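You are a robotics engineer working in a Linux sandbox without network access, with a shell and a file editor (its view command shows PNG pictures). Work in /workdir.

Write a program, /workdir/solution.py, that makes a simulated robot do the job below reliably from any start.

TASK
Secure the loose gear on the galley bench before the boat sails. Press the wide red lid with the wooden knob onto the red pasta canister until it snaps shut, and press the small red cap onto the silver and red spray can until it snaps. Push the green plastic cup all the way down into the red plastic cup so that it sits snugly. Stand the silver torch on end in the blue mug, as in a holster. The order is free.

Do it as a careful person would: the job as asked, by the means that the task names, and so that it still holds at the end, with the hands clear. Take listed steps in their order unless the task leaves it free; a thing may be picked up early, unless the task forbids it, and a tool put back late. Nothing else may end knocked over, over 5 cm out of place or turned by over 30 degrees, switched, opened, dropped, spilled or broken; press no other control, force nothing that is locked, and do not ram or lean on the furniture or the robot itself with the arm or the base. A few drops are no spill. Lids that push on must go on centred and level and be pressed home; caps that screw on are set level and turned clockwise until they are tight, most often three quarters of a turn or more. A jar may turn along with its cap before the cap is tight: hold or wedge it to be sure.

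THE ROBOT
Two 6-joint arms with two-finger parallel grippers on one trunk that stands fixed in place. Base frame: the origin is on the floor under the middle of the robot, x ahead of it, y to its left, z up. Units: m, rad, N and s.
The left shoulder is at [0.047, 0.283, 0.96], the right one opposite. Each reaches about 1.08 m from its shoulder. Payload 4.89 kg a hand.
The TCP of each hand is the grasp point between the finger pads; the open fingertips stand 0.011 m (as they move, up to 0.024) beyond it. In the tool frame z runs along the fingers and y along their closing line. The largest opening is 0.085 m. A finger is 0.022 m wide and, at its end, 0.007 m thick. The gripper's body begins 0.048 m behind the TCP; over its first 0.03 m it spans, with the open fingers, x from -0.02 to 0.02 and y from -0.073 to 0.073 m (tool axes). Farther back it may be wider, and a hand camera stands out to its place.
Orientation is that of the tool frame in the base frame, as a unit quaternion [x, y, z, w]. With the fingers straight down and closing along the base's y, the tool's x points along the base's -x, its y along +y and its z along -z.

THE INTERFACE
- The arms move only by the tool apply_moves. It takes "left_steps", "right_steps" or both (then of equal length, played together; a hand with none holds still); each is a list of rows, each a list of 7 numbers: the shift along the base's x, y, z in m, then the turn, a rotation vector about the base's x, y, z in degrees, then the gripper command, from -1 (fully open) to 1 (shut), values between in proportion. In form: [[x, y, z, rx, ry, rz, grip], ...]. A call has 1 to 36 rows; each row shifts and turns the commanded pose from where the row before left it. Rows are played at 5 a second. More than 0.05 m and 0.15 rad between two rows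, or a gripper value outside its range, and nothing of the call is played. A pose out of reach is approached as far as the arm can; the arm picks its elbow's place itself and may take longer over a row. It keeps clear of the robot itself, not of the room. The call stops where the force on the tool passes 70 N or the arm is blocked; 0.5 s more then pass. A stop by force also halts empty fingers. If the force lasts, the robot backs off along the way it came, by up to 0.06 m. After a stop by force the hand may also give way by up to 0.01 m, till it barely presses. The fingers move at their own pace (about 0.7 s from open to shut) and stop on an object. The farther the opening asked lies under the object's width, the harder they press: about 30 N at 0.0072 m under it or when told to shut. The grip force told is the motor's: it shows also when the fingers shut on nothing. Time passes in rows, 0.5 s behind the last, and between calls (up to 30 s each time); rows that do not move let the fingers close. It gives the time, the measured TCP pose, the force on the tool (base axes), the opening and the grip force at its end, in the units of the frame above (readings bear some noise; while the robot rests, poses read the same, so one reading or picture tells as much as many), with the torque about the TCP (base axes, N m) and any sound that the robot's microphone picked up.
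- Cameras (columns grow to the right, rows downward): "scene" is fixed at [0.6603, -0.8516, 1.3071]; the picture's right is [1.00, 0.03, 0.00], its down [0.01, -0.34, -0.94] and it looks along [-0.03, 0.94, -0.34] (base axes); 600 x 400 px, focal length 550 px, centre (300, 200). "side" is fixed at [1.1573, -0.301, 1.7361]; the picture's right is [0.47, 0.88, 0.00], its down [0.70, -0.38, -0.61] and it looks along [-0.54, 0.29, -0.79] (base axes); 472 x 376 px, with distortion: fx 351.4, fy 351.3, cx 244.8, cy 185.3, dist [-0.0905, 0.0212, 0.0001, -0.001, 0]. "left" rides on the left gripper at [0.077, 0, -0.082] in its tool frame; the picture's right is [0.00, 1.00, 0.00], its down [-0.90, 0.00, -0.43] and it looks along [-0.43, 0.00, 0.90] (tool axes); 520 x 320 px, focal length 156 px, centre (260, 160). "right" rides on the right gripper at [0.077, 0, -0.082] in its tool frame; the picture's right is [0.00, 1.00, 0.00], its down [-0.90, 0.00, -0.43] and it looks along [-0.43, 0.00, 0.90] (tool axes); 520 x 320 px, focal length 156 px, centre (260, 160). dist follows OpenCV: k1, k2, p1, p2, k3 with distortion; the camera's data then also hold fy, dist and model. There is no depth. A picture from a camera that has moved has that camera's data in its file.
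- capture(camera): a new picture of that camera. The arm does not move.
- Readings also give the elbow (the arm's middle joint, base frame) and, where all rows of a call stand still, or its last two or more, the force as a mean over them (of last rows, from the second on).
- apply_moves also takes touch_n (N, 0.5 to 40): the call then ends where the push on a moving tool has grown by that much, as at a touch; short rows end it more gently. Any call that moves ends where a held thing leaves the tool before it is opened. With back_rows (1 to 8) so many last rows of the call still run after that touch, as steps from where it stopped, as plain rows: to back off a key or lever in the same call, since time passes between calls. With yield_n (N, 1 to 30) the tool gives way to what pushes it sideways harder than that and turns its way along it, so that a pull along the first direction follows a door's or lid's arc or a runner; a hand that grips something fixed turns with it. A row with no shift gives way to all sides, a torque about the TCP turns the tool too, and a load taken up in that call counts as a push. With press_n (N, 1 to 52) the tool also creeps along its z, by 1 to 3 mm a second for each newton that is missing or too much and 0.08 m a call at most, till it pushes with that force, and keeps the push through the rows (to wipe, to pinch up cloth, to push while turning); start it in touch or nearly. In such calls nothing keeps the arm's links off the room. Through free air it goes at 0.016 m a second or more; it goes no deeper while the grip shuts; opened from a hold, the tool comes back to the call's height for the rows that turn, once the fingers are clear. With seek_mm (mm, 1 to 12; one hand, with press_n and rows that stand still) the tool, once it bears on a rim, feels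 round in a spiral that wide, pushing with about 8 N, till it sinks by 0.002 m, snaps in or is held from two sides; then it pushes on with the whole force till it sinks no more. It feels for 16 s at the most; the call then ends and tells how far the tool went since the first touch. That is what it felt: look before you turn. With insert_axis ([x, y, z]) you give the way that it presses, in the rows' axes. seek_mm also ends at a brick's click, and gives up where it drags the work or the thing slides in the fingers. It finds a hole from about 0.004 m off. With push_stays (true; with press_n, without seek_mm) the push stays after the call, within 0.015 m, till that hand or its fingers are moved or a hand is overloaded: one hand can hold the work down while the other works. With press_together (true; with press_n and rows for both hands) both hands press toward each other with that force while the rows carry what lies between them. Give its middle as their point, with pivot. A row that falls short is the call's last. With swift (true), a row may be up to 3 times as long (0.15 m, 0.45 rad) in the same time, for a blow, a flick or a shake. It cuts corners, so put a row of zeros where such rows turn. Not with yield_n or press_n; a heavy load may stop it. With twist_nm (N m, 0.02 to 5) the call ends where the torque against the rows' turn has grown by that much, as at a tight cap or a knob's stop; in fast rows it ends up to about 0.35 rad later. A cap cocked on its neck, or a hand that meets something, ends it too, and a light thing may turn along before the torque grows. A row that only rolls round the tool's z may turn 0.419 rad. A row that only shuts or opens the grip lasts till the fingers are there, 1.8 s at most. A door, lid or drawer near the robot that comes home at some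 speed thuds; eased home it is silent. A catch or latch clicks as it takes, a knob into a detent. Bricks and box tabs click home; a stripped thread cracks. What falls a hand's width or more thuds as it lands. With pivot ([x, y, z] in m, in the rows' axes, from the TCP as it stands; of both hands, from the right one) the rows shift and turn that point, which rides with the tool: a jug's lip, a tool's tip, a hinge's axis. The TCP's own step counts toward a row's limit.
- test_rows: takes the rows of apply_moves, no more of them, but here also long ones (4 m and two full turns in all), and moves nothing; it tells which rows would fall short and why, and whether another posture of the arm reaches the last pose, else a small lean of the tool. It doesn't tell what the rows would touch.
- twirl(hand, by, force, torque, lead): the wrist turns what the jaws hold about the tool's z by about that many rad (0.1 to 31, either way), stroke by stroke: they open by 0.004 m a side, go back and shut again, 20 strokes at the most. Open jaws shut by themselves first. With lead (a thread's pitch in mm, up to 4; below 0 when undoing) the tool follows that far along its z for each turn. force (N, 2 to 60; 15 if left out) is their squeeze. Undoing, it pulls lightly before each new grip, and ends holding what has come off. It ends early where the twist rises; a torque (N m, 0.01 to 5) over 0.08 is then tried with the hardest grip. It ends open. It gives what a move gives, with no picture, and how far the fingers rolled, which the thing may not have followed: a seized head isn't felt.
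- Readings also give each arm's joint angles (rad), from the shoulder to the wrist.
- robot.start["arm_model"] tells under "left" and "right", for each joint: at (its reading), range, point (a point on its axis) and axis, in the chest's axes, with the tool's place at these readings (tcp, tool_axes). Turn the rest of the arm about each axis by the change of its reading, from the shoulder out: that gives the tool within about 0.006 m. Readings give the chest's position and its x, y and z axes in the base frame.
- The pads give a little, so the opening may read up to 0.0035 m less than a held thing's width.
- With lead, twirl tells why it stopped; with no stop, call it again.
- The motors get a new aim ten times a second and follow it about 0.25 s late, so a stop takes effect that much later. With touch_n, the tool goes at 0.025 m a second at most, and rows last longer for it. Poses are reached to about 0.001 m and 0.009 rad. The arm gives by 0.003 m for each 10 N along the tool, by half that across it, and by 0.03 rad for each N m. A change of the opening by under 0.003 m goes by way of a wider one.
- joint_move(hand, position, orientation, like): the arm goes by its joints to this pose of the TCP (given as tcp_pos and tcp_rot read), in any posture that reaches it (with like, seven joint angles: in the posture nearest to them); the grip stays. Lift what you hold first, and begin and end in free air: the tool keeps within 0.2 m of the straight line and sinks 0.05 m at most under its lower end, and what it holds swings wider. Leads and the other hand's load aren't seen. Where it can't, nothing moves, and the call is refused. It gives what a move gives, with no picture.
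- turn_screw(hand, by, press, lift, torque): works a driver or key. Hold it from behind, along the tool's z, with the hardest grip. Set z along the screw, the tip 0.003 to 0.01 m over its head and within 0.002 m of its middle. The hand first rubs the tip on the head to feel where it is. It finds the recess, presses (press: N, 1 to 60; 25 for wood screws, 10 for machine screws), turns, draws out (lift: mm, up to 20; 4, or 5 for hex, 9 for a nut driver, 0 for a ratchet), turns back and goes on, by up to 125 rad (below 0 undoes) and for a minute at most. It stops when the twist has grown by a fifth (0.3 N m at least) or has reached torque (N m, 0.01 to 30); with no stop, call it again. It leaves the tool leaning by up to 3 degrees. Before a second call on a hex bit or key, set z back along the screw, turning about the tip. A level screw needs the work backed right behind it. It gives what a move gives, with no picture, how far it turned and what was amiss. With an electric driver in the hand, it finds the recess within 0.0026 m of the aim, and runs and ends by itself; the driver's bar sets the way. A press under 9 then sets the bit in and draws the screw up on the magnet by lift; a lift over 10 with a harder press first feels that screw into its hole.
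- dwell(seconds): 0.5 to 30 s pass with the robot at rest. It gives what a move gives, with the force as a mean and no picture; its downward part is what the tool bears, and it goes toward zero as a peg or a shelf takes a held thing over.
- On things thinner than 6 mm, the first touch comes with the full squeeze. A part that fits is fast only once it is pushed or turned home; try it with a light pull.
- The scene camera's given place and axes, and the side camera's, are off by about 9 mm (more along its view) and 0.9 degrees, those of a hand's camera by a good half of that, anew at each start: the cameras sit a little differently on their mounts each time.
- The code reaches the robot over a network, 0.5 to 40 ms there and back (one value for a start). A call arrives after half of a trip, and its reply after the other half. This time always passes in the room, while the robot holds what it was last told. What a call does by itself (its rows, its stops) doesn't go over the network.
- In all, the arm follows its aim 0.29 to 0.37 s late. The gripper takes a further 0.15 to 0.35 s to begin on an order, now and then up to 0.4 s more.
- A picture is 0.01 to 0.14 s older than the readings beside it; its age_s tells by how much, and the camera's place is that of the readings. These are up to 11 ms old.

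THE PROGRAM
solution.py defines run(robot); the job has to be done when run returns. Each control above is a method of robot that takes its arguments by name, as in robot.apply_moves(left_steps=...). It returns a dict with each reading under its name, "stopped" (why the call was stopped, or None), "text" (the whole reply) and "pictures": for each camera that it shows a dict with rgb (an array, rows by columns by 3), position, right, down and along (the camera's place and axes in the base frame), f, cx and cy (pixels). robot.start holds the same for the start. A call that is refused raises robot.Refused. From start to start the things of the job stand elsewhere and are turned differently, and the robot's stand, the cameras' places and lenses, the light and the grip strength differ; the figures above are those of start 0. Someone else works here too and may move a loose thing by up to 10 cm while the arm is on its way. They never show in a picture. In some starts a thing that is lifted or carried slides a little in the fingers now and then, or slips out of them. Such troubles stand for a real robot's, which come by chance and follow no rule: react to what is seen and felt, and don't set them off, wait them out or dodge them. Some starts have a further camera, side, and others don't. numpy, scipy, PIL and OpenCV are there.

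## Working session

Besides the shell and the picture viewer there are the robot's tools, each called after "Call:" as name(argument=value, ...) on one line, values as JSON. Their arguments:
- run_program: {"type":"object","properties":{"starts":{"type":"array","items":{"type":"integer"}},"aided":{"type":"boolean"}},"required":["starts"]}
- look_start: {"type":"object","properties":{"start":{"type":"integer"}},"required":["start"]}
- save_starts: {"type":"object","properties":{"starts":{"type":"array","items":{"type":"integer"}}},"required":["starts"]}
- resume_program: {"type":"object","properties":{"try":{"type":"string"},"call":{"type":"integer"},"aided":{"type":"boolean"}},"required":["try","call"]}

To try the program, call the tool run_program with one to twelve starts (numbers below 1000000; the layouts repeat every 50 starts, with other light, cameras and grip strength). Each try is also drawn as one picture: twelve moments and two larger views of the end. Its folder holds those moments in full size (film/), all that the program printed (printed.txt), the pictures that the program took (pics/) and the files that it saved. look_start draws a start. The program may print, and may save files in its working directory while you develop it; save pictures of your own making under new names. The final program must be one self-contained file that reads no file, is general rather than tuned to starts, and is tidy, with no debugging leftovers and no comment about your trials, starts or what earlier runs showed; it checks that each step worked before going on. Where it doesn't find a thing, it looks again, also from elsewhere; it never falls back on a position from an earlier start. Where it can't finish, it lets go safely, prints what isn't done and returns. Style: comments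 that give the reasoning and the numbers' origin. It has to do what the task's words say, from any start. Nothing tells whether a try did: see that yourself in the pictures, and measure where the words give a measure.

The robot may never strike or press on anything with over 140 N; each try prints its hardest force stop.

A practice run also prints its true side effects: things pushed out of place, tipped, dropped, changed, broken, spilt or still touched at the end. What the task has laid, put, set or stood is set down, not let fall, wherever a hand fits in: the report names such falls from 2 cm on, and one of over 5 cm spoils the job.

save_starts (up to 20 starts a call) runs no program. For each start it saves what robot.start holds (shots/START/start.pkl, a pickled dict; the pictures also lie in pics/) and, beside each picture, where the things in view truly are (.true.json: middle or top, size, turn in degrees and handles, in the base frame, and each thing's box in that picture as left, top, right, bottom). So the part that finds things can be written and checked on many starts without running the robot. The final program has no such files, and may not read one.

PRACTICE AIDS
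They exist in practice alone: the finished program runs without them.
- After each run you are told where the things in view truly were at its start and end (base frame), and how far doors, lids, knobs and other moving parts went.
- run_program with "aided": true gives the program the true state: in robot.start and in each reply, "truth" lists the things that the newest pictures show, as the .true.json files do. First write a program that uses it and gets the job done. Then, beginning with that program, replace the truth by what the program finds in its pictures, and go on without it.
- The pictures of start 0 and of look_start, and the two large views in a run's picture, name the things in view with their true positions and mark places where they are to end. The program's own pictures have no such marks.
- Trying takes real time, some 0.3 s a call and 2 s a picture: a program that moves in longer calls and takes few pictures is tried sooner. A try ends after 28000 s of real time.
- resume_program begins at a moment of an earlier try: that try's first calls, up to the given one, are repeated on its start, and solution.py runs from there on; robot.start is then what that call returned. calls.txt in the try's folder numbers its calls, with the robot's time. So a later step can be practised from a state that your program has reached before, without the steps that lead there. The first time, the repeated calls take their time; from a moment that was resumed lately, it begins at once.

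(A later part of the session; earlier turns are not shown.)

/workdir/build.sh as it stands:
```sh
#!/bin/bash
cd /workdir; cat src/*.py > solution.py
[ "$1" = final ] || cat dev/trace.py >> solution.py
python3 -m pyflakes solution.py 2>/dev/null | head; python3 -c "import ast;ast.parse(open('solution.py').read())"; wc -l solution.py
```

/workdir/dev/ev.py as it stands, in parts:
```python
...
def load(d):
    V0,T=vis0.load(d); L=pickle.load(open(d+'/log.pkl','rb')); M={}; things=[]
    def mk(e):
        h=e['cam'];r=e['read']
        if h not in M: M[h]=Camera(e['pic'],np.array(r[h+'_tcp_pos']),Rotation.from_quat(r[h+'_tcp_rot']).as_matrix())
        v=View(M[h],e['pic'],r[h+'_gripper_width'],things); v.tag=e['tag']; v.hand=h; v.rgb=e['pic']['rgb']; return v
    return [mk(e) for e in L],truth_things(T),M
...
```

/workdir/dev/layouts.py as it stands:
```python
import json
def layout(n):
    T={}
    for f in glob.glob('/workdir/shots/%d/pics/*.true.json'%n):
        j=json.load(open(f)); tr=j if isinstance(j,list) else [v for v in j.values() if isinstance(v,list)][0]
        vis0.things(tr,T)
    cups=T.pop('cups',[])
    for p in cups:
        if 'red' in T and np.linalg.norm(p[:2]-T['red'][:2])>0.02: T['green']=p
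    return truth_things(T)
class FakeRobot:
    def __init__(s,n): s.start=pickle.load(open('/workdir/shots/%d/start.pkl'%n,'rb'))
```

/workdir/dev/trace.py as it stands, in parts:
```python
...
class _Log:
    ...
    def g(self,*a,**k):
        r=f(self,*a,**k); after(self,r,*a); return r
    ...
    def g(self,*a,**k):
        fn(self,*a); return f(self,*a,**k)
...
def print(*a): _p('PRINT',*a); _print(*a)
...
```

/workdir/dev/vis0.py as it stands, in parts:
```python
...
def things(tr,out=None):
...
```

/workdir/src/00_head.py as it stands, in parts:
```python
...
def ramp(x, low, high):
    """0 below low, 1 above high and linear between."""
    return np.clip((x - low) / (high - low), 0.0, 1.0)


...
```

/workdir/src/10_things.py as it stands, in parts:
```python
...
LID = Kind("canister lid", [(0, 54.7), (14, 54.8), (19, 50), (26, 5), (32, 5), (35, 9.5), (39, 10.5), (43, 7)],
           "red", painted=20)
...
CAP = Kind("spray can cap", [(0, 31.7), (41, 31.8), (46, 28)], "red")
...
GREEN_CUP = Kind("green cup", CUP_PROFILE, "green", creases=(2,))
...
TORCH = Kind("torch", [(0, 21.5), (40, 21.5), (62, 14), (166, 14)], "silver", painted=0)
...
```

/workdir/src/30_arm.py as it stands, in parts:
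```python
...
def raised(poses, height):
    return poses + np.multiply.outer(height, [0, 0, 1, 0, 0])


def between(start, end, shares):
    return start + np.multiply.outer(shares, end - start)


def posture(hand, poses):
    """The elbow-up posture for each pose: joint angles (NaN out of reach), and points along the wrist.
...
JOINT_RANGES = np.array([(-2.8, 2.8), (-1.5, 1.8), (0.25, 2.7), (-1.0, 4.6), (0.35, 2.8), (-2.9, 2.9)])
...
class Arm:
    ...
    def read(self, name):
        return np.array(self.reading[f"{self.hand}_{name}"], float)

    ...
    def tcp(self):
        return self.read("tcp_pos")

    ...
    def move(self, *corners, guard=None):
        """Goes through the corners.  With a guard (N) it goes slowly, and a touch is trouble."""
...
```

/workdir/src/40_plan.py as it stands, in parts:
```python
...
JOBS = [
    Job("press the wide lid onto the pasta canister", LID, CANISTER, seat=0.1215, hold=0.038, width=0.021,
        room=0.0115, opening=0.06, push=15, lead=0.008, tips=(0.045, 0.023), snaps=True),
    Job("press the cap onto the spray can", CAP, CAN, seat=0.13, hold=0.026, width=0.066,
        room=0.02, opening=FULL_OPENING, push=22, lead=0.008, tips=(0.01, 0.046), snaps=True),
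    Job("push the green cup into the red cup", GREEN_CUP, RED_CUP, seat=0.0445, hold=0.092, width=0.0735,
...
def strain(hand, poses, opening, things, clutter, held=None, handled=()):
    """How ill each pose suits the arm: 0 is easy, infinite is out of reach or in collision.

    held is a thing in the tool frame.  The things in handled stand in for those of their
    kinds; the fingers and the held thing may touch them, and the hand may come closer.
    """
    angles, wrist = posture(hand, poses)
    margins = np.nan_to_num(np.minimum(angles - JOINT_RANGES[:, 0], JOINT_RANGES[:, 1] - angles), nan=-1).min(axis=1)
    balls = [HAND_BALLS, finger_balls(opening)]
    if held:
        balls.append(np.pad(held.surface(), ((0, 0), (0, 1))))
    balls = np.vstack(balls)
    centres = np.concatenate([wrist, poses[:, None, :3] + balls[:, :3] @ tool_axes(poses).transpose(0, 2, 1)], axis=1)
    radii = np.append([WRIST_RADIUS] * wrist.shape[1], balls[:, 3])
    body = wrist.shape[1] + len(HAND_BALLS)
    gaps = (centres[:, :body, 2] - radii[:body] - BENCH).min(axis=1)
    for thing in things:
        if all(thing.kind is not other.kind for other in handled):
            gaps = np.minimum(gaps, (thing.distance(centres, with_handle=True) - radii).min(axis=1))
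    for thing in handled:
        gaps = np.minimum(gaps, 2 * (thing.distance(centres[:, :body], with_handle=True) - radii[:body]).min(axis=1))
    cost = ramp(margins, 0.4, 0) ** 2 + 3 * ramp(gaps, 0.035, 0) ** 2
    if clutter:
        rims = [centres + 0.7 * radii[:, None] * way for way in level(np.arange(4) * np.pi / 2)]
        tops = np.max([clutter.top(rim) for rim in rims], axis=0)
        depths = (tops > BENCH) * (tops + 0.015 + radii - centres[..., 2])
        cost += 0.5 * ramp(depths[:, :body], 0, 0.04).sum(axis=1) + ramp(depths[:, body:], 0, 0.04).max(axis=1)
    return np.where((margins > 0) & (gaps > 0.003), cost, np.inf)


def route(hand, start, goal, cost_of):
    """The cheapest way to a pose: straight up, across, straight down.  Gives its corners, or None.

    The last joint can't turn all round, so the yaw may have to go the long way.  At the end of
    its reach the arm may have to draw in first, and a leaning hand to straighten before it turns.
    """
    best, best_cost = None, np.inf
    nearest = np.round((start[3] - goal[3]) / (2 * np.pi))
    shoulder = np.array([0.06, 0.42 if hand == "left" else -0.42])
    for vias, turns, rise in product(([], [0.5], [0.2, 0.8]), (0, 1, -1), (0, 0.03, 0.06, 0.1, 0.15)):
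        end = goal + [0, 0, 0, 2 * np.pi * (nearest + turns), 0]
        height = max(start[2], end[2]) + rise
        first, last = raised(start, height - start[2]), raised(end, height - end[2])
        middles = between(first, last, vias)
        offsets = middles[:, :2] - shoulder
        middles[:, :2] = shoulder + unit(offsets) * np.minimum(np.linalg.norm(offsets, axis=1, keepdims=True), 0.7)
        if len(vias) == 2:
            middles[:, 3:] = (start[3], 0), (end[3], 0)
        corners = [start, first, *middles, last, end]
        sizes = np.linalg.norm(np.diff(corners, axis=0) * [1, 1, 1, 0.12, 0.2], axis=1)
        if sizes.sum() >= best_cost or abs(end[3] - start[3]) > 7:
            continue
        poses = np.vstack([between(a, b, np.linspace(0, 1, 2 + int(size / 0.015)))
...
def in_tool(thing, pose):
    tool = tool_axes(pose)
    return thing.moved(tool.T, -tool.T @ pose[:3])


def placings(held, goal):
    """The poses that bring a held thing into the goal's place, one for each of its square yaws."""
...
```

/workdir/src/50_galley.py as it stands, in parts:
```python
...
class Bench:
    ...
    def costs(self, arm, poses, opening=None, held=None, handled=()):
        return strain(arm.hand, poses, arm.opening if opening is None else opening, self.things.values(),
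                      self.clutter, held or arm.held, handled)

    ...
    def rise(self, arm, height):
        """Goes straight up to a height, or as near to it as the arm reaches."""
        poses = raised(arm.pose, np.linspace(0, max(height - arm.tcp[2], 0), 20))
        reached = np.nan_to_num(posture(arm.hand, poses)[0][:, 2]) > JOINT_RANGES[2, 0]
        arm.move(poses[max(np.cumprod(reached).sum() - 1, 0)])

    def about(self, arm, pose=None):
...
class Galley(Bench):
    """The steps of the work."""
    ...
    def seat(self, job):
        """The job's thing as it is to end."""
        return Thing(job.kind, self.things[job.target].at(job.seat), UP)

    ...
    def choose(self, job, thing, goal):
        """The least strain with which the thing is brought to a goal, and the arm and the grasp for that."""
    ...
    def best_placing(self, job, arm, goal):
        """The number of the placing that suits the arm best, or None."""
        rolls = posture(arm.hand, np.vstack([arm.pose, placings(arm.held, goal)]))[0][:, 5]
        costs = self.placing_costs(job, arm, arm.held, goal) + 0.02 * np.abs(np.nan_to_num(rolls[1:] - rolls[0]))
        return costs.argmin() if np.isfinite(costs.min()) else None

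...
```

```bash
_wrap('inspect',lambda s,r,j:_p('inspect',r,j.kind in s.things and (s.things[j.kind].foot-s.things[j.target].at(j.seat))*1000))""")
sub(T,"held=a.held and a.held.kind.name,","held=a.held and a.held.kind.name,clutter=None,")
E
cat > /tmp/t3.py <<'E'
exec(open('/workdir/dev/ev.py').read()); exec(open('/workdir/dev/layouts.py').read())
class NoClutter:
    def top(s,p): return np.where((p[...,0]<0.61)|(p[...,0]>0.93),BENCH+0.01,BENCH)
for n in range(50):
    T=layout(n); g=Galley(FakeRobot(n)); g.clutter=NoClutter(); g.things={t.kind:t for t in T.values()}; line='%2d '%n; t0=time.time()
    for job in JOBS:
        if job.kind not in g.things or job.target not in g.things: line+='| missing '; continue
        out=[]
        def take(job,arm,pose):
            th=g.things.pop(job.kind); arm.held=in_tool(th,pose); g.p0=raised(pose,.025); out.append('%s %d %d'%(arm.hand[0],*np.degrees(pose[3:])))
        def set_down(job,arm,goal):
            w=g.best_placing(job,arm,goal); q=placings(arm.held,goal)[w]; c=g.placing_costs(job,arm,arm.held,goal)[w]
            r=route(arm.hand,g.p0,raised(q,g.headroom(job,goal)),lambda p:strain(arm.hand,p,job.width,g.things.values(),None,arm.held))
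            out.append('> %d %d %.1f %s'%(*np.degrees(q[3:]),c,'NOROUTE' if r is None else len(r))); arm.held=None; g.things[job.kind]=goal
        g.take=take; g.set_down=set_down
        try: g.fetch(job); set_down(job,g.holder,g.seat(job))
        except Trouble as e: out.append('TROUBLE')
        if job.kind is TORCH or len(out)>2 or 'NOROUTE' in str(out) or 'TROUBLE' in out: line+='| %s '%job.kind.name[:5]+' '.join(out)
    print(line,'%.0fs'%(time.time()-t0),flush=True)
E
./build.sh; timeout 560 python3 /tmp/t3.py 2>&1 | paste - -
```

```text
1372 solution.py
 0 | missing | torch r 158 -37 > 350 55 0.8 4 1s	 1 | missing | torch r 151 -45 > 0 48 0.7 4 2s
 2 | torch l 96 -45 > 340 48 0.2 4 2s	 3 | torch r 170 -37 > 350 55 0.3 4 2s
 4 | missing  1s	 5 | torch r 130 -45 > 350 48 0.7 4 2s
 6 | missing | torch l 42 -45 > 330 48 0.7 4 2s	 7 | torch r 75 -7 > -90 -7 0.0 6 l -90 -29 > 330 63 0.9 4 6s
 8 | missing | torch r -179 -37 > 50 55 0.3 4 2s	 9 | missing | torch r -168 -37 > 350 55 0.8 5 1s
10 | missing | torch l 58 -22 > 320 70 1.0 4 1s	11 | torch l -87 -45 > 330 48 0.7 4 2s
12 | missing | missing | torch l -78 -45 > 340 48 0.2 4 1s	13 | missing | torch l -4 -45 > 330 48 0.7 4 1s
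14 | torch r 84 -7 > 29 -7 0.1 4 l -150 -22 > 330 70 0.5 4 4s	15 | torch r 169 -37 > 10 55 0.8 5 2s
16 | torch r 54 -22 > 350 70 1.0 4 2s	17 | missing | torch l -42 7 > 90 7 0.0 4 l 90 -37 > 340 55 0.8 4 2s
18 | torch l -65 -37 > 350 55 0.3 5 2s	19 | missing | missing | torch r 113 -45 > 0 48 0.7 5 1s
20 | torch l -32 -45 > 330 48 0.7 NOROUTE 2s	21 | torch r 72 7 > -90 7 0.0 4 l -90 -22 > 330 70 1.0 4 4s
22 | torch l -140 -37 > 330 55 0.8 4 3s	23 | missing | torch l 65 -29 > 340 63 0.9 4 2s
24 | missing | torch r 91 7 > 0 7 0.0 5 l 0 -22 > 340 70 1.0 5 8s	25 | missing | torch r 328 -7 > 89 -7 0.0 4 l -90 -37 > 330 55 0.8 4 2s
26 | torch r 51 -37 > 340 55 0.8 5 3s	27 | missing | missing  1s
28 | missing | missing | torch l -178 -37 > 340 55 0.8 4 1s	29 | torch l -88 -37 > 330 55 0.8 5 2s
30 | missing | torch r 148 -45 > 330 48 0.7 4 2s	31 | torch r 108 -37 > 0 55 0.8 NOROUTE 3s
32 | missing | missing | torch l -121 0 > 29 0 0.0 6 l 29 -22 > 350 70 0.5 5 2s	33 | missing | torch r 111 -29 > 40 63 0.4 4 1s
34 | torch r 111 -45 > 330 48 0.7 4 3s	35 | missing | missing | torch l 272 -7 > 210 -7 0.0 4 l 29 -37 > 350 55 0.3 5 2s
36 | missing | torch r 143 -45 > 340 48 0.7 4 2s	37 | torch r 172 -45 > 340 48 0.7 4 3s
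38 | torch l 9 -52 > 340 40 0.7 4 3s	39 | torch l -63 -37 > 320 55 0.8 4 2s
40 | torch r 119 -7 > -90 -7 0.0 5 l -90 -37 > 310 55 0.8 4 5s	41 | torch l -107 -45 > 320 48 0.7 4 2s
42 | torch l 18 -22 > 320 70 0.5 4 2s	43 | torch l -104 -22 > 340 70 1.0 4 2s
44 | torch r 91 -29 > 239 -30 0.2 6 l 59 -45 > 320 48 0.7 5 21s	45 | missing | torch l 92 -45 > 340 48 0.7 4 1s
46 | torch l 93 -22 > 330 70 1.0 5 2s	47 | torch l -105 -45 > 330 48 0.7 4 2s
48 | missing | torch l 54 -52 > 330 40 0.7 4 1s	49 | missing | missing | torch l -16 -37 > 340 55 0.8 4 1s
```

```bash
cd /workdir && cat > /tmp/t4.py <<'E'
exec(open('/workdir/dev/ev.py').read()); exec(open('/workdir/dev/layouts.py').read())
for n in (20,31):
    T=layout(n); g=Galley(FakeRobot(n)); g.things={t.kind:t for t in T.values() if t.kind not in (LID,CAP,GREEN_CUP)}; job=JOBS[3]
    c,arm,pose=g.choose(job,g.things[TORCH],g.seat(job)); th=g.things.pop(TORCH); arm.held=in_tool(th,pose); goal=g.seat(job)
    w=g.best_placing(job,arm,goal); q=raised(placings(arm.held,goal)[w],.1)
    print(n,arm.hand,pose,q)
    P=raised(pose,np.linspace(0.02,0.3,8)); print(np.c_[P[:,2],posture(arm.hand,P)[0],g.costs(arm,P,.028)])
    P=raised(q,np.linspace(0.0,0.15,4)); print(np.c_[P[:,2],posture(arm.hand,P)[0],g.costs(arm,P,.028)])
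E
python3 /tmp/t4.py
```

```text
20 left [ 0.6656  0.1968  0.8872 -0.5585 -0.7854] [ 0.5842 -0.1459  1.079   5.7596  0.8453]
[[ 0.9072  0.2306  0.9399  0.7941  0.9759  1.8005 -0.236   0.    ]
 [ 0.9472  0.2306  0.9236  0.7217  0.8873  1.8005 -0.236   0.    ]
 [ 0.9872  0.2306  0.9198  0.6267  0.7885  1.8005 -0.236   0.0034]
 [ 1.0272  0.2306  0.9343  0.4973  0.6735  1.8005 -0.236   0.1458]
 [ 1.0672  0.2306  0.9865  0.2929  0.5214  1.8005 -0.236   0.797 ]
 [ 1.1072  0.2306     nan     nan     nan  1.8005 -0.236      inf]
 [ 1.1472  0.2306     nan     nan     nan  1.8005 -0.236      inf]
 [ 1.1872  0.2306     nan     nan     nan  1.8005 -0.236      inf]]
[[1.079  0.6879 0.4176 1.6398 2.896  1.6935 0.1096 0.1984]
 [1.129  0.6879 0.3687 1.5707 2.778  1.6935 0.1096 0.    ]
 [1.179  0.6879 0.333  1.4865 2.6581 1.6935 0.1096 0.    ]
 [1.229  0.6879 0.3108 1.3865 2.5359 1.6935 0.1096 0.    ]]
31 left [ 0.5419  0.1609  0.8872  1.885  -0.7854] [ 0.6042 -0.0919  1.079   5.7596  0.8453]
[[ 0.9072 -0.0888  0.2193  2.2991  2.7383  0.8104  1.8843  0.    ]
 [ 0.9472 -0.0888  0.1236  2.2622  2.6056  0.8104  1.8843  0.    ]
 [ 0.9872 -0.0888  0.0418  2.2144  2.476   0.8104  1.8843  0.    ]
 [ 1.0272 -0.0888 -0.0254  2.1566  2.3511  0.8104  1.8843  0.    ]
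 [ 1.0672 -0.0888 -0.0785  2.0899  2.2313  0.8104  1.8843  0.    ]
 [ 1.1072 -0.0888 -0.1182  2.015   2.1166  0.8104  1.8843  0.    ]
 [ 1.1472 -0.0888 -0.1456  1.9324  2.0066  0.8104  1.8843  0.    ]
 [ 1.1872 -0.0888 -0.1616  1.8423  1.9004  0.8104  1.8843  0.    ]]
[[1.079  0.5911 0.3582 1.728  2.9304 1.6213 0.0448 0.1984]
 [1.129  0.5911 0.3062 1.6585 2.8088 1.6213 0.0448 0.    ]
 [1.179  0.5911 0.2677 1.5744 2.6863 1.6213 0.0448 0.    ]
 [1.229  0.5911 0.2432 1.4752 2.5627 1.6213 0.0448 0.    ]]
```

```bash
cd /workdir && cat > dev/sub.py <<'E'
def sub(f,a,b):
    import glob
    f=glob.glob('/workdir/src/%s*'%f)[0] if f[0].isdigit() else '/workdir/'+f
    s=open(f).read(); assert s.count(a)==1,(f,a,s.count(a)); open(f,'w').write(s.replace(a,b))
E
python3 - <<'E'
exec(open('/workdir/dev/sub.py').read())
sub('40','''def route(hand''','''def highest(hand, pose, height):
    """The pose raised to a height, or as near to it as the arm reaches."""
    poses = raised(pose, np.linspace(0, max(height - pose[2], 0), 20))
    reached = np.nan_to_num(posture(hand, poses)[0][:, 2]) > JOINT_RANGES[2, 0] + 0.1
    return poses[max(np.cumprod(reached).sum() - 1, 0)]


def route(hand''')
sub('40','''        first, last = raised(start, height - start[2]), raised(end, height - end[2])
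        middles = between(first, last, vias)
''','''        first, last = highest(hand, start, height), highest(hand, end, height)
        middles = between(first, last, vias)
        middles[:, 2] = height
''')
sub('40',"""        cost += 0.5 * ramp(depths[:, :body], 0, 0.04).sum(axis=1) + ramp(depths[:, body:], 0, 0.04).max(axis=1)
""","""        cost += 0.5 * ramp(depths[:, :body], 0, 0.04).sum(axis=1)
        if not handled:
            cost += ramp(depths[:, body:], 0, 0.04).max(axis=1)
""")
sub('50','''        """Goes straight up to a height, or as near to it as the arm reaches."""
        poses = raised(arm.pose, np.linspace(0, max(height - arm.tcp[2], 0), 20))
        reached = np.nan_to_num(posture(arm.hand, poses)[0][:, 2]) > JOINT_RANGES[2, 0]
        arm.move(poses[max(np.cumprod(reached).sum() - 1, 0)])
''','''        arm.move(highest(arm.hand, arm.pose, height))
''')
E
./build.sh; timeout 560 python3 /tmp/t3.py 2>&1 | grep -E "NOROUTE|TROUBLE|Error|>.*>|^20|^31"
```

```text
1379 solution.py
20 | torch l -32 -45 > 330 48 0.2 4 3s
21 | torch r 72 0 > 90 0 0.0 4 l 90 -22 > 330 70 0.5 4 4s
24 | missing | torch r 91 7 > -90 7 0.0 6 l -90 -22 > 340 70 0.5 4 4s
31 | torch l 108 -45 > 330 48 0.2 5 2s
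32 | missing | missing | torch l -121 0 > 29 0 0.0 6 l 29 -22 > 350 70 0.5 4 2s
35 | missing | missing | torch l 272 -7 > 210 -7 0.0 4 l 29 -37 > 350 55 0.3 5 2s
44 | torch r 91 -22 > 270 -22 0.1 5 r 90 -22 > 340 70 0.5 4 5s
```

Call:
run_program(starts=[102,107,108,112,114,120,121,124,132,135,139,144], aided=true)

```text
start 102: the simulator could not run this start; take another

start 107: the simulator could not run this start; take another

start 108: the simulator could not run this start; take another

start 112: the simulator could not run this start; take another

start 114: the simulator could not run this start; take another

start 120: the simulator could not run this start; take another

start 121: the simulator could not run this start; take another

start 124: the simulator could not run this start; take another

start 132: the simulator could not run this start; take another

start 135: the simulator could not run this start; take another

start 139: the simulator could not run this start; take another

start 144: the simulator could not run this start; take another
```

```bash
cd /workdir && ls -la runs | tail -8; for d in runs/013*; do echo $d; ls $d; done 2>/dev/null | head -20; free -m; df -h /workdir /tmp | cat; ps aux --sort=-rss | head -5 | cut -c1-160
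```

```text
drwxr-xr-x  4 agent agent 4096 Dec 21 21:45 013_start114
drwxr-xr-x  4 agent agent 4096 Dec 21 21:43 013_start120
drwxr-xr-x  4 agent agent 4096 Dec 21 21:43 013_start121
drwxr-xr-x  4 agent agent 4096 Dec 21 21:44 013_start124
drwxr-xr-x  4 agent agent 4096 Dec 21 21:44 013_start132
drwxr-xr-x  4 agent agent 4096 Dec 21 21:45 013_start135
drwxr-xr-x  4 agent agent 4096 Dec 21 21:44 013_start139
drwxr-xr-x  4 agent agent 4096 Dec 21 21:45 013_start144
runs/013_start102
pics
printed.txt
solution.py
runs/013_start107
pics
printed.txt
solution.py
runs/013_start108
pics
printed.txt
solution.py
runs/013_start112
pics
printed.txt
solution.py
runs/013_start114
pics
printed.txt
solution.py
               total        used        free      shared  buff/cache   available
Mem:            3987         304        3751          13         108        3682
Swap:              0           0           0
Filesystem      Size  Used Avail Use% Mounted on
/dev/vda        252G  1.9G   80G   3% /
/dev/vda        252G  1.9G   80G   3% /
USER       PID %CPU %MEM    VSZ   RSS TTY      STAT START   TIME COMMAND
root         1  0.3  0.3  67504 13216 ?        S<Ll 19:04   0:37 /process_api --firecracker-init --addr 0.0.0.0:2024 --max-ws-buffer-size 32768 --block-local-co
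agent      447  0.0  0.1   6080  5044 ?        Ss   19:04   0:00 bash /dev/fd/3
agent     3313  0.0  0.1   7112  4212 ?        R    21:56   0:00 ps aux --sort=-rss
```

Call:
run_program(starts=[107], aided=true)

```text
start 107: the program ran to its end; ended at 391 s after 195 calls; force stops 0; side effects: dish cloth was pushed out of place; picture: runs/014_start107/film.png
truly, at the start (base frame, m): canister middle [0.812, -0.264, 0.927], turned 96.0 degrees; penetrating oil can middle [0.552, 0.179, 0.941], turned -129.0 degrees; plastic cup middle [0.907, 0.169, 0.911], turned -100.0 degrees; spare beaker top [0.701, -0.112, 0.864], turned 137.0 degrees; torch middle [0.496, 0.014, 0.882], turned -104.0 degrees; mug blue top [0.526, -0.232, 0.864], turned 176.0 degrees; lid middle [0.61, 0.33, 0.883], turned -90.0 degrees; enamel mug middle [0.511, -0.231, 0.9], turned 176.0 degrees; plastic cup middle [0.701, -0.112, 0.91], turned 137.0 degrees; dish brush middle [0.735, 0.47, 0.88], turned -88.0 degrees
truly, at the end (base frame, m): canister middle [0.812, -0.264, 0.927], turned 96.0 degrees; penetrating oil can middle [0.552, 0.179, 0.941], turned -129.0 degrees; plastic cup middle [0.645, -0.016, 0.916], turned -170.0 degrees; spare beaker top [0.701, -0.113, 0.864], turned 138.0 degrees; torch middle [0.523, -0.233, 0.946], turned -31.0 degrees; mug blue top [0.526, -0.232, 0.864], turned 176.0 degrees
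truly, parts that move: top drawer unit drawer slides from 0 (shut) to 475 (open) mm: 0 at the start, 0 to 0 on the way, 0 at the end; spray bottle trigger turns from 0 (shut) to 20 (open) degrees: -0 at the start, -0 to -0 on the way, -0 at the end; kitchen scale tare button slides from 0 (shut) to 2 (open) mm: -0 at the start, -0 to -0 on the way, -0 at the end
Beginning again: the green cup met the red cup too early.
Beginning again: the green cup met the red cup too early.
Beginning again: the green cup met the red cup too early.
Beginning again: the green cup met the red cup too early.
Beginning again: the green cup met the red cup too early.
Beginning again: the green cup met the red cup too early.
Not done: push the green cup into the red cup.
```

```bash
cd /workdir && for d in runs/013*; do echo $d $(ls $d/pics | wc -l) $(cat $d/printed.txt | head -c 200); done; cat runs/014_start107/trace.txt | cut -c1-210 | head -120
```

```text
runs/013_start102 92
runs/013_start107 68
runs/013_start108 68
runs/013_start112 94 Beginning again: the left arm was stopped: stopped in row 4 (left hand): the force on the tool changed by as much as was asked; the commanded pose now lies on the row's line, as far along as the tool
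runs/013_start114 66
runs/013_start120 90 Beginning again: the left arm was stopped: stopped in row 22 (left hand): the held thing left the tool; the commanded pose is now the measured one.
runs/013_start121 86 Beginning again: the torch is not where it was.
runs/013_start124 72 Beginning again: the canister lid met the pasta canister too early. Beginning again: the left arm was stopped: stopped in row 15 (left hand): the held thing left the tool; the commanded pose is now th
runs/013_start132 72
runs/013_start135 68 Beginning again: the right arm was stopped: stopped in row 11 (right hand): the held thing left the tool; the commanded pose is now the measured one.
runs/013_start139 76
runs/013_start144 68
 22  58.5   best_of green cup at [908. 170. 910.] err [ 0.6  0.7 -1. ] tilt 0.0/0 [0. 0. 1.] 0.73
 22  58.5   best_of pasta canister at [ 813. -264.  928.] err [ 0.8 -0.3  0.5] tilt 0.0/0 [0. 0. 1.] 0.78
 22  58.5   best_of canister lid at [ 590. -410.  882.] err [ 0.  -0.5 -0.5] tilt 0.0/0 [0. 0. 1.] 0.88
 22  58.5   best_of blue mug at [ 525. -232.  899.] err [-0.6 -0.1 35. ] tilt 0.0/None [0. 0. 1.] 0.49
 22  58.5   best_of blue mug at [ 995. -268.  901.] err [468.8 -36.3  37.2] tilt 88.0/None [1. 0. 0.] 0.16
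 22  58.5   best_of blue mug at [607. 346. 899.] err [ 81.4 577.9  35. ] tilt 180.0/None [ 0.  0. -1.] 0.21
 22  58.5   best_of red cup at [ 701. -112.  910.] err [ 0.5 -0.   0. ] tilt 0.0/0 [0. 0. 1.] 0.72
 22  58.5   best_of spray can cap at [610. 330. 883.] [0. 0. 1.] 0.78
 22  58.5   best_of spray can at [552. 180. 940.] err [ 0.1  0.5 -0.5] tilt 0.0/0 [0. 0. 1.] 0.66
 22  58.5   best_of torch at [500.  16. 879.] err [ 3.7  2.5 -3. ] tilt 93.4/0 [ 0.3  1.  -0.1] 0.60
 22  58.5 cams [-2.6  5.8 11.5 -5.2  0.8 -2.1] [ 3.7  2.6  0.4 12.6 -7.1  1.6]
 22  58.5 TAKE canister lid right [ 590.1 -410.5  910.1] [350.   0.]
 25  94.1 confirm canister lid at [ 591. -410.  882.] err [ 0.8  0.3 -0.5] tilt 0.0/0 n 151 sup 0.97
 27  97.5 confirm canister lid at [ 591. -410.  882.] err [ 0.7  0.2 -0.5] tilt 0.0/0 n 135 sup 0.86
 29  99.8 confirm canister lid at [ 591. -410.  882.] err [ 0.7  0.1 -0.5] tilt 0.0/0 n 123 sup 0.65
 31 101.8 load canister lid at [ 591. -410.  882.] err [ 0.8  0.5 -0.5] tilt 0.3/0 held [-0.5 -0.  50.6] seen [-0.   0.1 -1.9] -0.4 sup 0.96 w 0.0208
 34 107.5 load canister lid at [ 812. -444. 1057.] err [ 0.4 -0.1 -0.1] tilt 0.2/0 held [-0.5 -0.  50.6] seen [ 0.3 -0.2 -2.5] -0.0 sup 0.96 w 0.0208
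 34 107.5 confirm pasta canister at [ 812. -264.  928.] err [ 0.4 -0.2  0.5] tilt 0.0/0 n 243 sup 0.82
 36 110.8 load canister lid at [ 812. -264. 1042.] err [ 0.   0.  -0.6] tilt 0.2/0 held [-0.5 -0.  50.6] seen [-0.1  0.5 -2.1] -0.4 sup 0.92 w 0.0208
 36 110.8 confirm pasta canister at [ 812. -264.  928.] err [ 0.2 -0.2  0.5] tilt 0.0/0 n 74 sup 1.00
 40 119.0 move right 15 z 1.0316 F [-1.4, -0.2, 13.0] w 0.0208 None snap
 40 119.0 letgo [ 811.5 -264.2 1031.6] [10.1  0.1] foot-goal [-0.1  0.2 -0.5] f 23.4
 46 128.5   best_of canister lid at [ 812. -264. 1005.] err [-0.2  0.3  2.3] tilt 0.4/0 [-0.  0.  1.] 0.77
 46 128.5   covering 0.96
 46 128.5 inspect True [-0.4  0.3  2.3]
 46 128.5 TAKE spray can cap left [609.8 330.1 886. ] [0. 0.]
 50 140.7 confirm spray can cap at [610. 330. 883.] err [-0.4  0.3  0. ] tilt 0.0/0 n 94 sup 1.00
 52 144.1 confirm spray can cap at [610. 330. 883.] err [-0.4  0.2  0. ] tilt 0.0/0 n 96 sup 1.00
 54 147.5 confirm spray can cap at [609. 330. 883.] err [-1.   0.1  0. ] tilt 0.0/0 n 89 sup 0.99
 57 151.4 load spray can cap at [609. 330. 883.] err [-1.   0.4 -0. ] tilt 0.5/1 held [ 0.2 -0.  26. ] seen [ 0.  -0.  -0.7] 2.9 sup 1.00 w 0.066
 60 157.4 load spray can cap at [ 612.   76. 1085.] err [-0.7 -0.  -0.1] tilt 0.2/0 held [ 0.2 -0.  26. ] seen [ 0.2 -0.2 -0.4] 2.8 sup 1.00 w 0.066
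 60 157.4 confirm spray can at [551. 179. 940.] err [-0.6  0.2 -0.5] tilt 0.0/0 n 231 sup 0.88
 62 160.2 load spray can cap at [ 550.  181. 1068.] err [-1.6  0.7 -0.3] tilt 0.2/0 held [ 0.2 -0.  26. ] seen [ 0.1  0.2 -0.8] 2.8 sup 1.00 w 0.066
 62 160.2 confirm spray can at [551. 179. 940.] err [-0.5  0.3 -0.5] tilt 0.0/0 n 138 sup 0.84
 66 169.1 move left 22 z 1.0134 F [-2.5, 0.5, 13.0] w 0.066 None snap
 66 169.1 letgo [ 551.8  178.6 1013.4] [-19.8   0.1] foot-goal [ 0.2 -0.7 -2.6] f 23.7
 72 179.4   best_of spray can cap at [ 551.  179. 1013.] err [-0.9 -0.   0.2] tilt 0.9/0 [ 0. -0.  1.] 0.82
 72 179.4   covering 0.96
 72 179.4 inspect True [-0.7 -0.3  0.2]
 72 179.4 TAKE green cup left [907.5 169.7 952. ] [350.  15.]
 75 184.9 confirm green cup at [907. 169. 910.] err [-0.4  0.2 -1. ] tilt 0.0/0 n 158 sup 0.94
 77 188.3 confirm green cup at [906. 169. 910.] err [-0.5  0.2 -1. ] tilt 0.0/0 n 160 sup 0.97
 79 191.3 confirm green cup at [906. 169. 910.] err [-1.   0.2 -1. ] tilt 0.0/0 n 141 sup 0.68
 82 195.0 load green cup at [906. 170. 910.] err [-0.8  0.9 -1. ] tilt 0.3/1 held [24.8 -0.  87.9] seen [ 0.3 -0.1 -1.6] 0.5 sup 0.99 w 0.0733
 85 200.9 load green cup at [ 763.  -76. 1049.] err [-1.   0.7 -0.6] tilt 0.4/1 held [24.8 -0.  87.9] seen [ 0.2 -0.1 -1.6] 0.5 sup 0.99 w 0.0733
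 85 200.9 confirm red cup at [ 700. -111.  910.] err [-0.5  0.6 -0. ] tilt 0.0/0 n 156 sup 0.90
 87 203.4 load green cup at [ 700. -110. 1035.] err [-1.   0.7 -1.2] tilt 0.3/0 held [24.8 -0.  87.9] seen [ 0.6 -0.3 -1.8] 0.7 sup 0.99 w 0.0733
 87 203.4 confirm red cup at [ 700. -111.  910.] err [-0.6  0.6 -0. ] tilt 0.0/0 n 123 sup 0.80
 91 209.8 move left 4 z 1.0479 F [0.2, -0.5, 0.0] w 0.0733 stopped in row 6 (left hand): the force on the tool changed  
 91 209.8 PRINT Beginning again: the green cup met the red cup too early.
 96 216.9 load green cup at [ 761.  -76. 1050.] err [ 0.1  0.5 -0.7] tilt 0.3/1 held [24.8 -0.  87.9] seen [ 0.6 -0.6 -1.7] 0.9 sup 0.99 w 0.0733
 96 216.9 confirm red cup at [ 700. -111.  910.] err [-0.6  0.7 -0. ] tilt 0.0/0 n 156 sup 0.93
 98 219.6 load green cup at [ 700. -111. 1035.] err [-0.6 -0.1 -1.4] tilt 0.2/1 held [24.8 -0.  87.9] seen [ 1.  -0.2 -2.2] 1.2 sup 0.98 w 0.0733
 98 219.6 confirm red cup at [ 700. -111.  910.] err [-0.6  0.7 -0. ] tilt 0.0/0 n 124 sup 0.84
101 224.6 move left 4 z 1.0471 F [0.9, -0.1, 0.7] w 0.0733 stopped in row 6 (left hand): the force on the tool changed  
101 224.6 PRINT Beginning again: the green cup met the red cup too early.
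106 231.7 load green cup at [ 758.  -75. 1053.] err [-1.5  1.   0.2] tilt 2.4/3 held [29.3 -0.2 85. ] seen [ 0. -0.  0.] 0.0 sup 0.93 w 0.0733
106 231.7 confirm red cup at [ 700. -111.  910.] err [-0.6  1.5 -0. ] tilt 0.0/0 n 156 sup 0.88
108 234.4 load green cup at [ 700. -112. 1035.] err [-1.5  0.3  0.3] tilt 0.4/0 held [29.3 -0.2 85. ] seen [ 0.4 -0.2 -0.4] 1.2 sup 0.98 w 0.0733
108 234.4 confirm red cup at [ 700. -112.  910.] err [-0.6  1.4 -0. ] tilt 0.0/0 n 124 sup 0.82
110 238.0 move left 4 z 1.0472 F [-0.4, -0.2, 1.5] w 0.0733 stopped in row 6 (left hand): the force on the tool changed  
110 238.0 PRINT Beginning again: the green cup met the red cup too early.
115 245.1 load green cup at [ 697. -181. 1049.] err [-0.9 -0.   0. ] tilt 0.4/2 held [29.3 -0.2 85. ] seen [ 0.6  0.6 -0.5] 2.2 sup 1.00 w 0.0733
115 245.1 confirm red cup at [ 700. -112.  910.] err [-0.7  1.4 -0. ] tilt 0.0/0 n 158 sup 0.65
117 247.9 load green cup at [ 700. -112. 1035.] err [-0.9 -0.1 -0.3] tilt 0.3/2 held [29.3 -0.2 85. ] seen [ 1.5  0.  -1.2] 1.5 sup 0.94 w 0.0733
117 247.9 confirm red cup at [ 700. -112.  910.] err [-0.7  1.3 -0. ] tilt 0.0/0 n 124 sup 0.79
119 251.7 move left 4 z 1.0459 F [0.3, 0.3, -0.2] w 0.0733 stopped in row 7 (left hand): the force on the tool changed  
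119 251.7 PRINT Beginning again: the green cup met the red cup too early.
124 258.8 load green cup at [ 690. -177. 1052.] err [-0.6 -0.  -0.3] tilt 7.5/9 held [41.7  0.3 80.2] seen [0. 0. 0.] 0.0 sup 0.58 w 0.0733
124 258.8 confirm red cup at [ 700. -112.  910.] err [-0.7  1.3 -0. ] tilt 0.0/0 n 158 sup 0.47
126 261.8 load green cup at [ 702. -113. 1034.] err [-1.1  0.1 -0.2] tilt 0.3/2 held [41.7  0.3 80.2] seen [ 0.8  0.  -1.5] 2.4 sup 1.00 w 0.0733
126 261.8 confirm red cup at [ 700. -112.  910.] err [-0.7  1.3 -0. ] tilt 0.0/0 n 126 sup 0.63
129 267.1 move left 4 z 1.0454 F [-0.6, -0.7, -0.3] w 0.0733 stopped in row 6 (left hand): the force on the tool changed  
129 267.1 PRINT Beginning again: the green cup met the red cup too early.
134 274.1 load green cup at [ 753.  -72. 1051.] err [-2.5  0.9  0.3] tilt 5.1/6 held [50.   1.5 75. ] seen [-0. -0.  0.] -0.0 sup 0.94 w 0.0733
134 274.1 confirm red cup at [ 700. -112.  910.] err [-0.8  1.3 -0. ] tilt 0.0/0 n 158 sup 0.95
136 277.1 load green cup at [ 700. -112. 1035.] err [-2.   0.9  0.3] tilt 1.2/1 held [50.   1.5 75. ] seen [ 0.2 -0.  -1. ] 1.1 sup 0.99 w 0.0733
136 277.1 confirm red cup at [ 700. -112.  910.] err [-0.8  1.2 -0. ] tilt 0.0/0 n 127 sup 0.84
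139 282.5 move left 4 z 1.0465 F [0.1, 0.2, 1.5] w 0.0733 stopped in row 6 (left hand): the force on the tool changed  
139 282.5 PRINT Beginning again: the green cup met the red cup too early.
142 286.8 SETDOWN [660. -10. 910.] [0. 0. 1.]
144 290.9 load green cup at [658.  -9. 971.] err [-0.6  0.6 -0.1] tilt 1.0/2 held [50.   1.5 75. ] seen [ 0.6  0.2 -1. ] 2.3 sup 0.94 w 0.0733
146 293.3 load green cup at [661.  -9. 934.] err [-0.2  0.7  0.3] tilt 1.5/3 held [50.   1.5 75. ] seen [ 0.3 -0.1 -0.9] 2.3 sup 0.89 w 0.0733
147 296.8 move left 2.5 z 0.9583 F [-0.3, -1.2, 1.6] w 0.0733 stopped in row 14 (left hand): the force on the tool changed 
147 296.8 letgo [660.8 -15.7 958.3] [-79.9  30.1] foot-goal [1.8 0.2 8.4] f 23.4
152 304.0 PRINT Not done: push the green cup into the red cup.
152 304.0 TAKE torch left [506.4  41.5 888.2] [ 73.9 -15. ]
155 314.1 confirm torch at [497.  16. 879.] err [ 1.5  2.3 -3. ] tilt 93.4/0 n 146 sup 0.74
157 317.6 confirm torch at [497.  16. 879.] err [ 1.4  2.4 -3. ] tilt 93.4/0 n 144 sup 0.72
159 320.9 confirm torch at [497.  16. 879.] err [ 1.   2.4 -3. ] tilt 93.4/0 n 116 sup 0.83
162 324.3 load torch at [497.  16. 879.] err [ 0.3  2.3 -3. ] tilt 93.4/0 held [104.4   0.   32.4] seen [2.8 0.1 0.4] 1.3 sup 0.95 w 0.0297
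163 325.9 SETDOWN [700.  70. 879.] [ 1.   0.  -0.1]
165 331.6 load torch at [701.  69. 940.] err [ 2.4  0.3 -3.3] tilt 93.1/1 held [104.4   0.   32.4] seen [3.4 0.2 1.1] 1.0 sup 0.85 w 0.0297
167 333.9 load torch at [699.  69. 904.] err [ 2.1  0.2 -3.4] tilt 93.5/0 held [104.4   0.   32.4] seen [2.9 0.  1. ] 1.2 sup 0.82 w 0.0297
168 338.4 move left 2.5 z 0.8883 F [0.0, -0.1, -1.6] w 0.0297 stopped in row 19 (left hand): the force on the tool changed 
168 338.4 letgo [725.4  70.5 888.3] [  0.2 -15.1] foot-goal [-0.9  0.1  0.2] f 23.2
170 341.5 TAKE torch left [727.5  70.  888.6] [  0.  -22.5]
173 345.2 confirm torch at [699.  70. 879.] err [ 2.8  0.4 -3. ] tilt 93.4/0 n 146 sup 0.68
175 348.7 confirm torch at [699.  71. 879.] err [ 2.9  1.  -3. ] tilt 93.4/0 n 146 sup 0.63
177 352.1 confirm torch at [699.  71. 879.] err [ 2.8  0.8 -3. ] tilt 93.4/0 n 117 sup 0.64
180 355.5 load torch at [700.  71. 883.] err [4.1 0.9 1. ] tilt 90.9/0 held [98.7  0.2 46. ] seen [ 0. -0. -0.] -0.0 sup 0.79 w 0.0294
183 363.0 load torch at [ 534.  -60. 1061.] err [ 3.6 -2.1  2.9] tilt 3.9/91 held [99.2 -0.8 45.8] seen [ 0.  0. -0.] 0.0 sup 0.88 w 0.0294
183 363.0 confirm blue mug at [ 524. -234.  899.] err [-1.7 -2.2 35. ] tilt 0.0/None n 129 sup 0.73
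185 366.3 load torch at [ 525. -234. 1046.] err [ 3.  -1.8  3.3] tilt 0.7/95 held [99.2 -0.8 45.8] seen [ 0.9  0.4 -0.5] -0.7 sup 0.86 w 0.0294
185 366.3 confirm blue mug at [ 524. -234.  899.] err [-1.7 -2.2 35. ] tilt 0.0/None n 9 sup 0.71
188 373.8 move left 2.5 z 0.9753 F [0.3, -1.0, 1.2] w 0.0294 stopped in row 4 (left hand): the force on the tool changed  
188 373.8 letgo [ 514.1 -225.   975.3] [-40.   72.6] foot-goal [-0.1 -0.6  2.9] f 24.0
194 384.1   best_of torch at [ 525. -234.  944.] err [ 1.6 -0.5 -2.3] tilt 0.6/93 [ 0. -0.  1.] 0.46
194 384.1   covering 1.00
194 384.1 inspect True [-0.2  1.4 -3.3]
195 391.5 cpu 55
```

View /workdir/runs/014_start107/film.png

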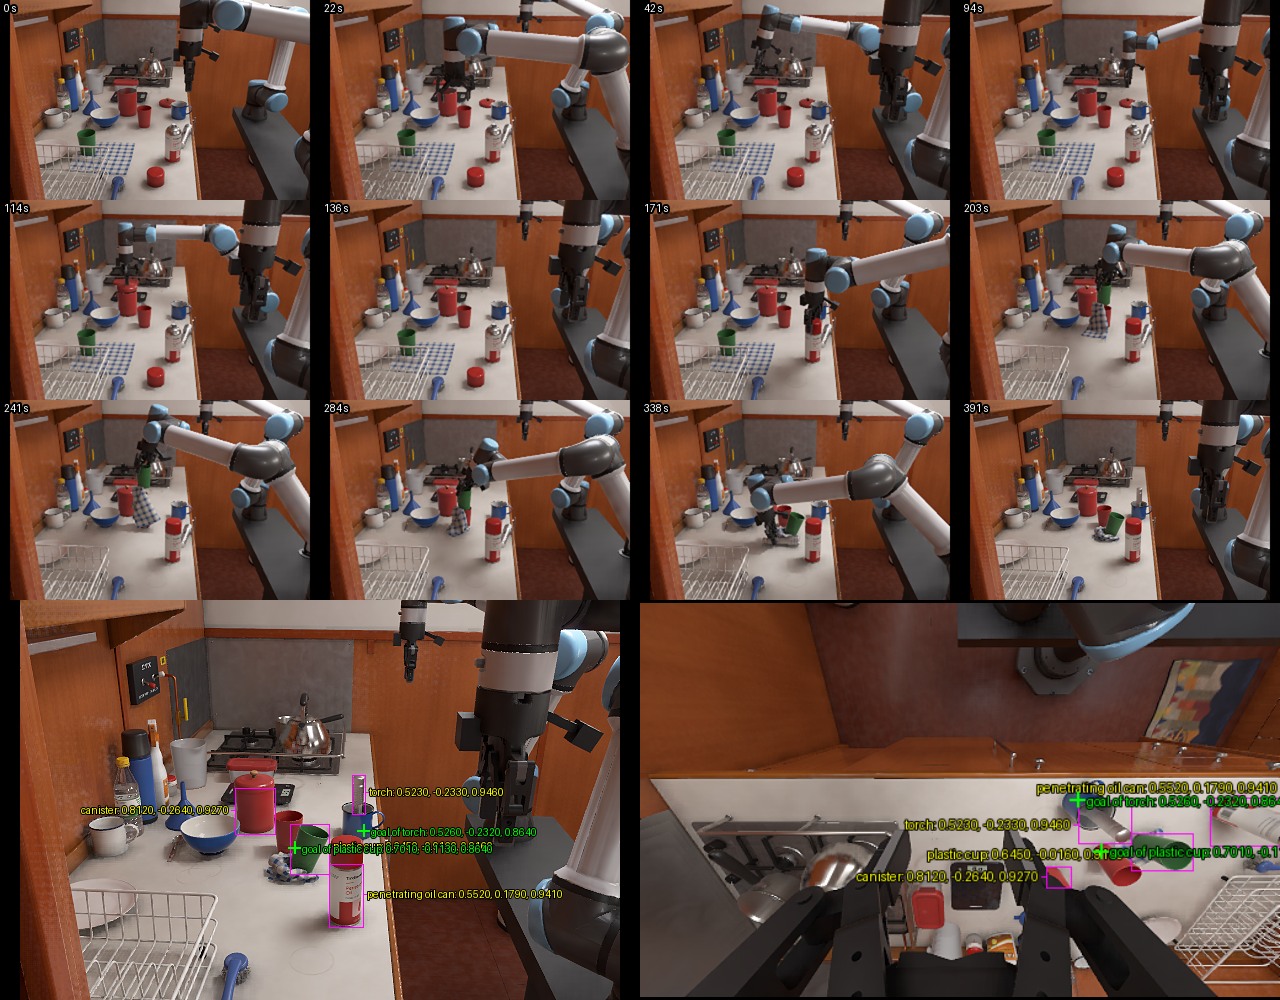

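View /workdir/v/c.png

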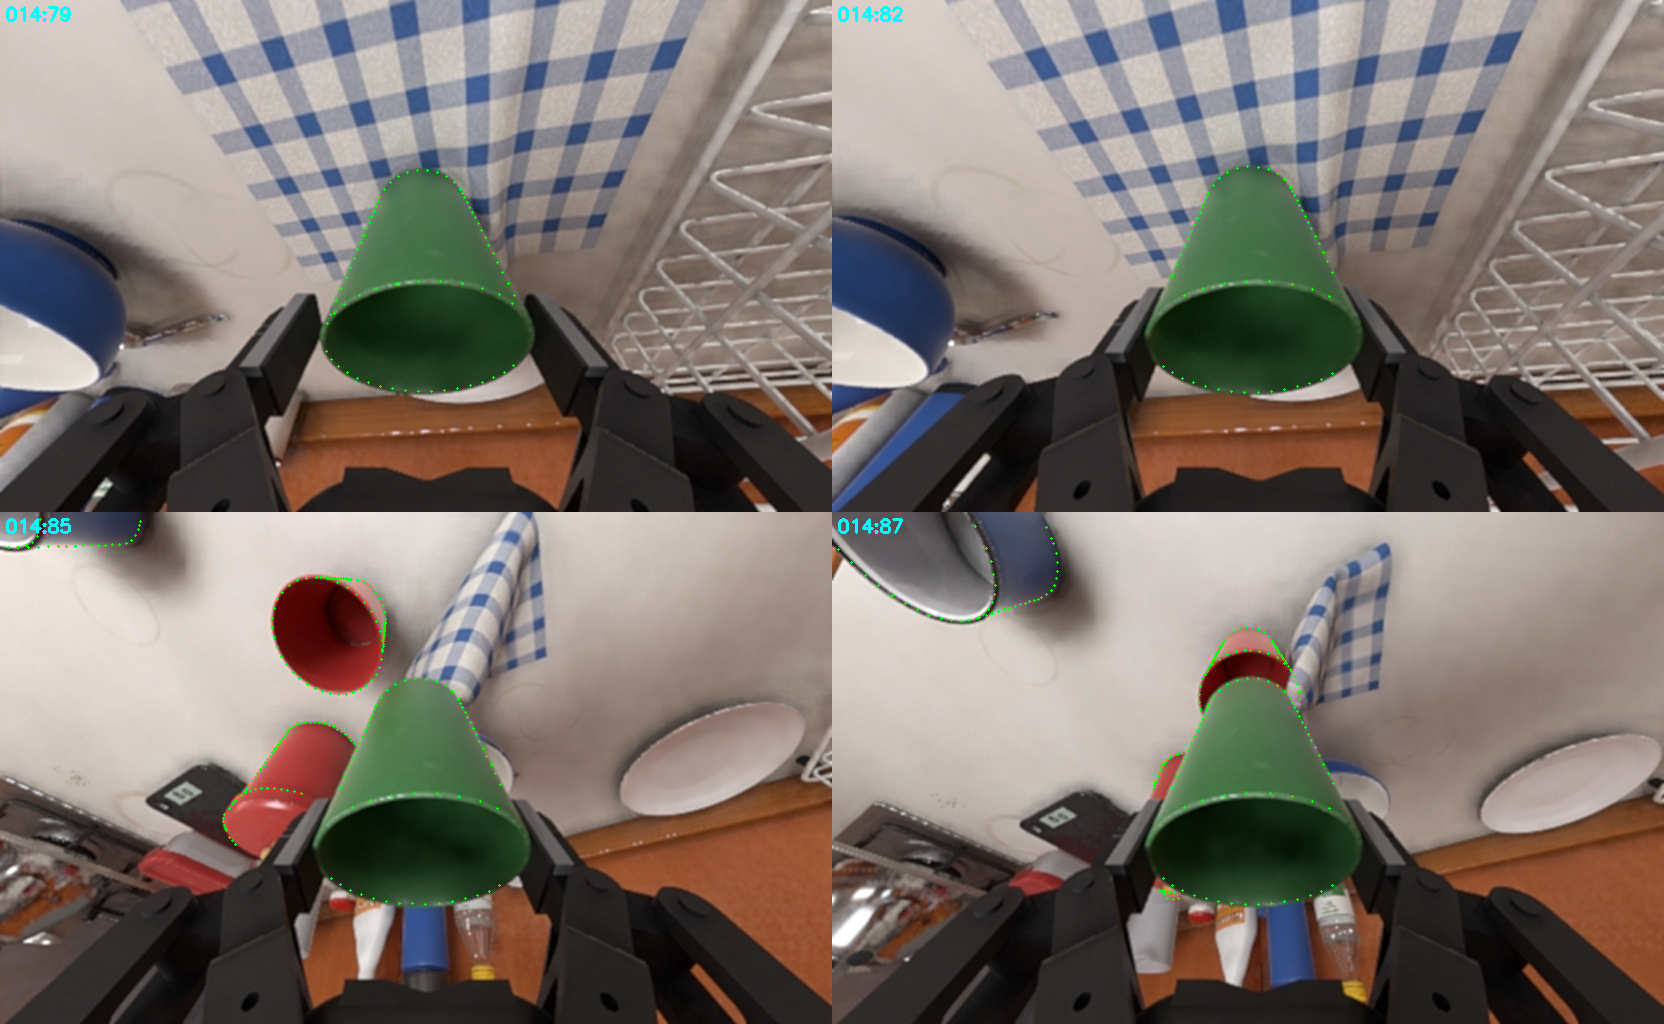

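```bash
cd /workdir && cat > /tmp/t5.py <<'E'
exec(open('/workdir/dev/ev.py').read()); exec(open('/workdir/dev/layouts.py').read())
for n in range(50):
    T=layout(n); cl=None
    for f in glob.glob('/workdir/shots/%d/pics/*.true.json'%n):
        j=json.load(open(f)); tr=j if isinstance(j,list) else [v for v in j.values() if isinstance(v,list)][0]
        for t in tr:
            if 'cloth' in t['name']: cl=t
    print(n,T['green'].foot[:2] if 'green' in T else None,cl and {k:v for k,v in cl.items() if k in('centre','size','turn','yaw')},end=' | ' if n%2==0 else '\n')
E
python3 /tmp/t5.py; ls runs/014_start107/film
```

```text
0 [0.903 0.277] None | 1 [0.833 0.12 ] None
2 [0.935 0.165] None | 3 [0.873 0.219] None
4 [0.834 0.265] None | 5 [ 0.769 -0.185] None
6 [0.803 0.288] None | 7 [0.907 0.169] {'centre': [0.84, 0.181, 0.862]}
8 [0.952 0.1  ] None | 9 [0.79  0.276] None
10 [0.741 0.104] {'centre': [0.84, 0.181, 0.862]} | 11 [0.784 0.166] None
12 [0.904 0.285] None | 13 [0.786 0.258] {'centre': [0.84, 0.281, 0.862]}
14 [0.782 0.233] None | 15 [0.898 0.212] None
16 [0.904 0.216] None | 17 [0.866 0.188] None
18 [0.808 0.219] None | 19 [0.776 0.144] None
20 [0.773 0.029] None | 21 [0.863 0.104] None
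22 [0.84  0.209] None | 23 [0.813 0.142] None
24 [0.865 0.201] None | 25 [0.788 0.293] None
26 [0.772 0.202] None | 27 [0.886 0.191] None
28 [0.836 0.169] None | 29 [0.782 0.169] None
30 [0.919 0.104] None | 31 [0.766 0.212] None
32 [0.846 0.252] None | 33 [0.887 0.022] None
34 [0.841 0.128] None | 35 [1.002 0.187] None
36 [0.948 0.085] None | 37 [0.788 0.23 ] {'centre': [0.84, 0.181, 0.862]}
38 [0.81  0.198] None | 39 [0.931 0.128] None
40 [0.765 0.319] None | 41 [0.812 0.135] None
42 [0.841 0.255] None | 43 [0.852 0.118] None
44 [0.916 0.229] None | 45 [0.925 0.111] None
46 [0.789 0.122] None | 47 [0.882 0.099] None
48 [0.805 0.18 ] None | 49 [0.872 0.239] None
00_0s.png
01_22s.png
02_42s.png
03_94s.png
04_114s.png
05_136s.png
06_171s.png
07_203s.png
08_241s.png
09_284s.png
10_338s.png
11_391s.png
```

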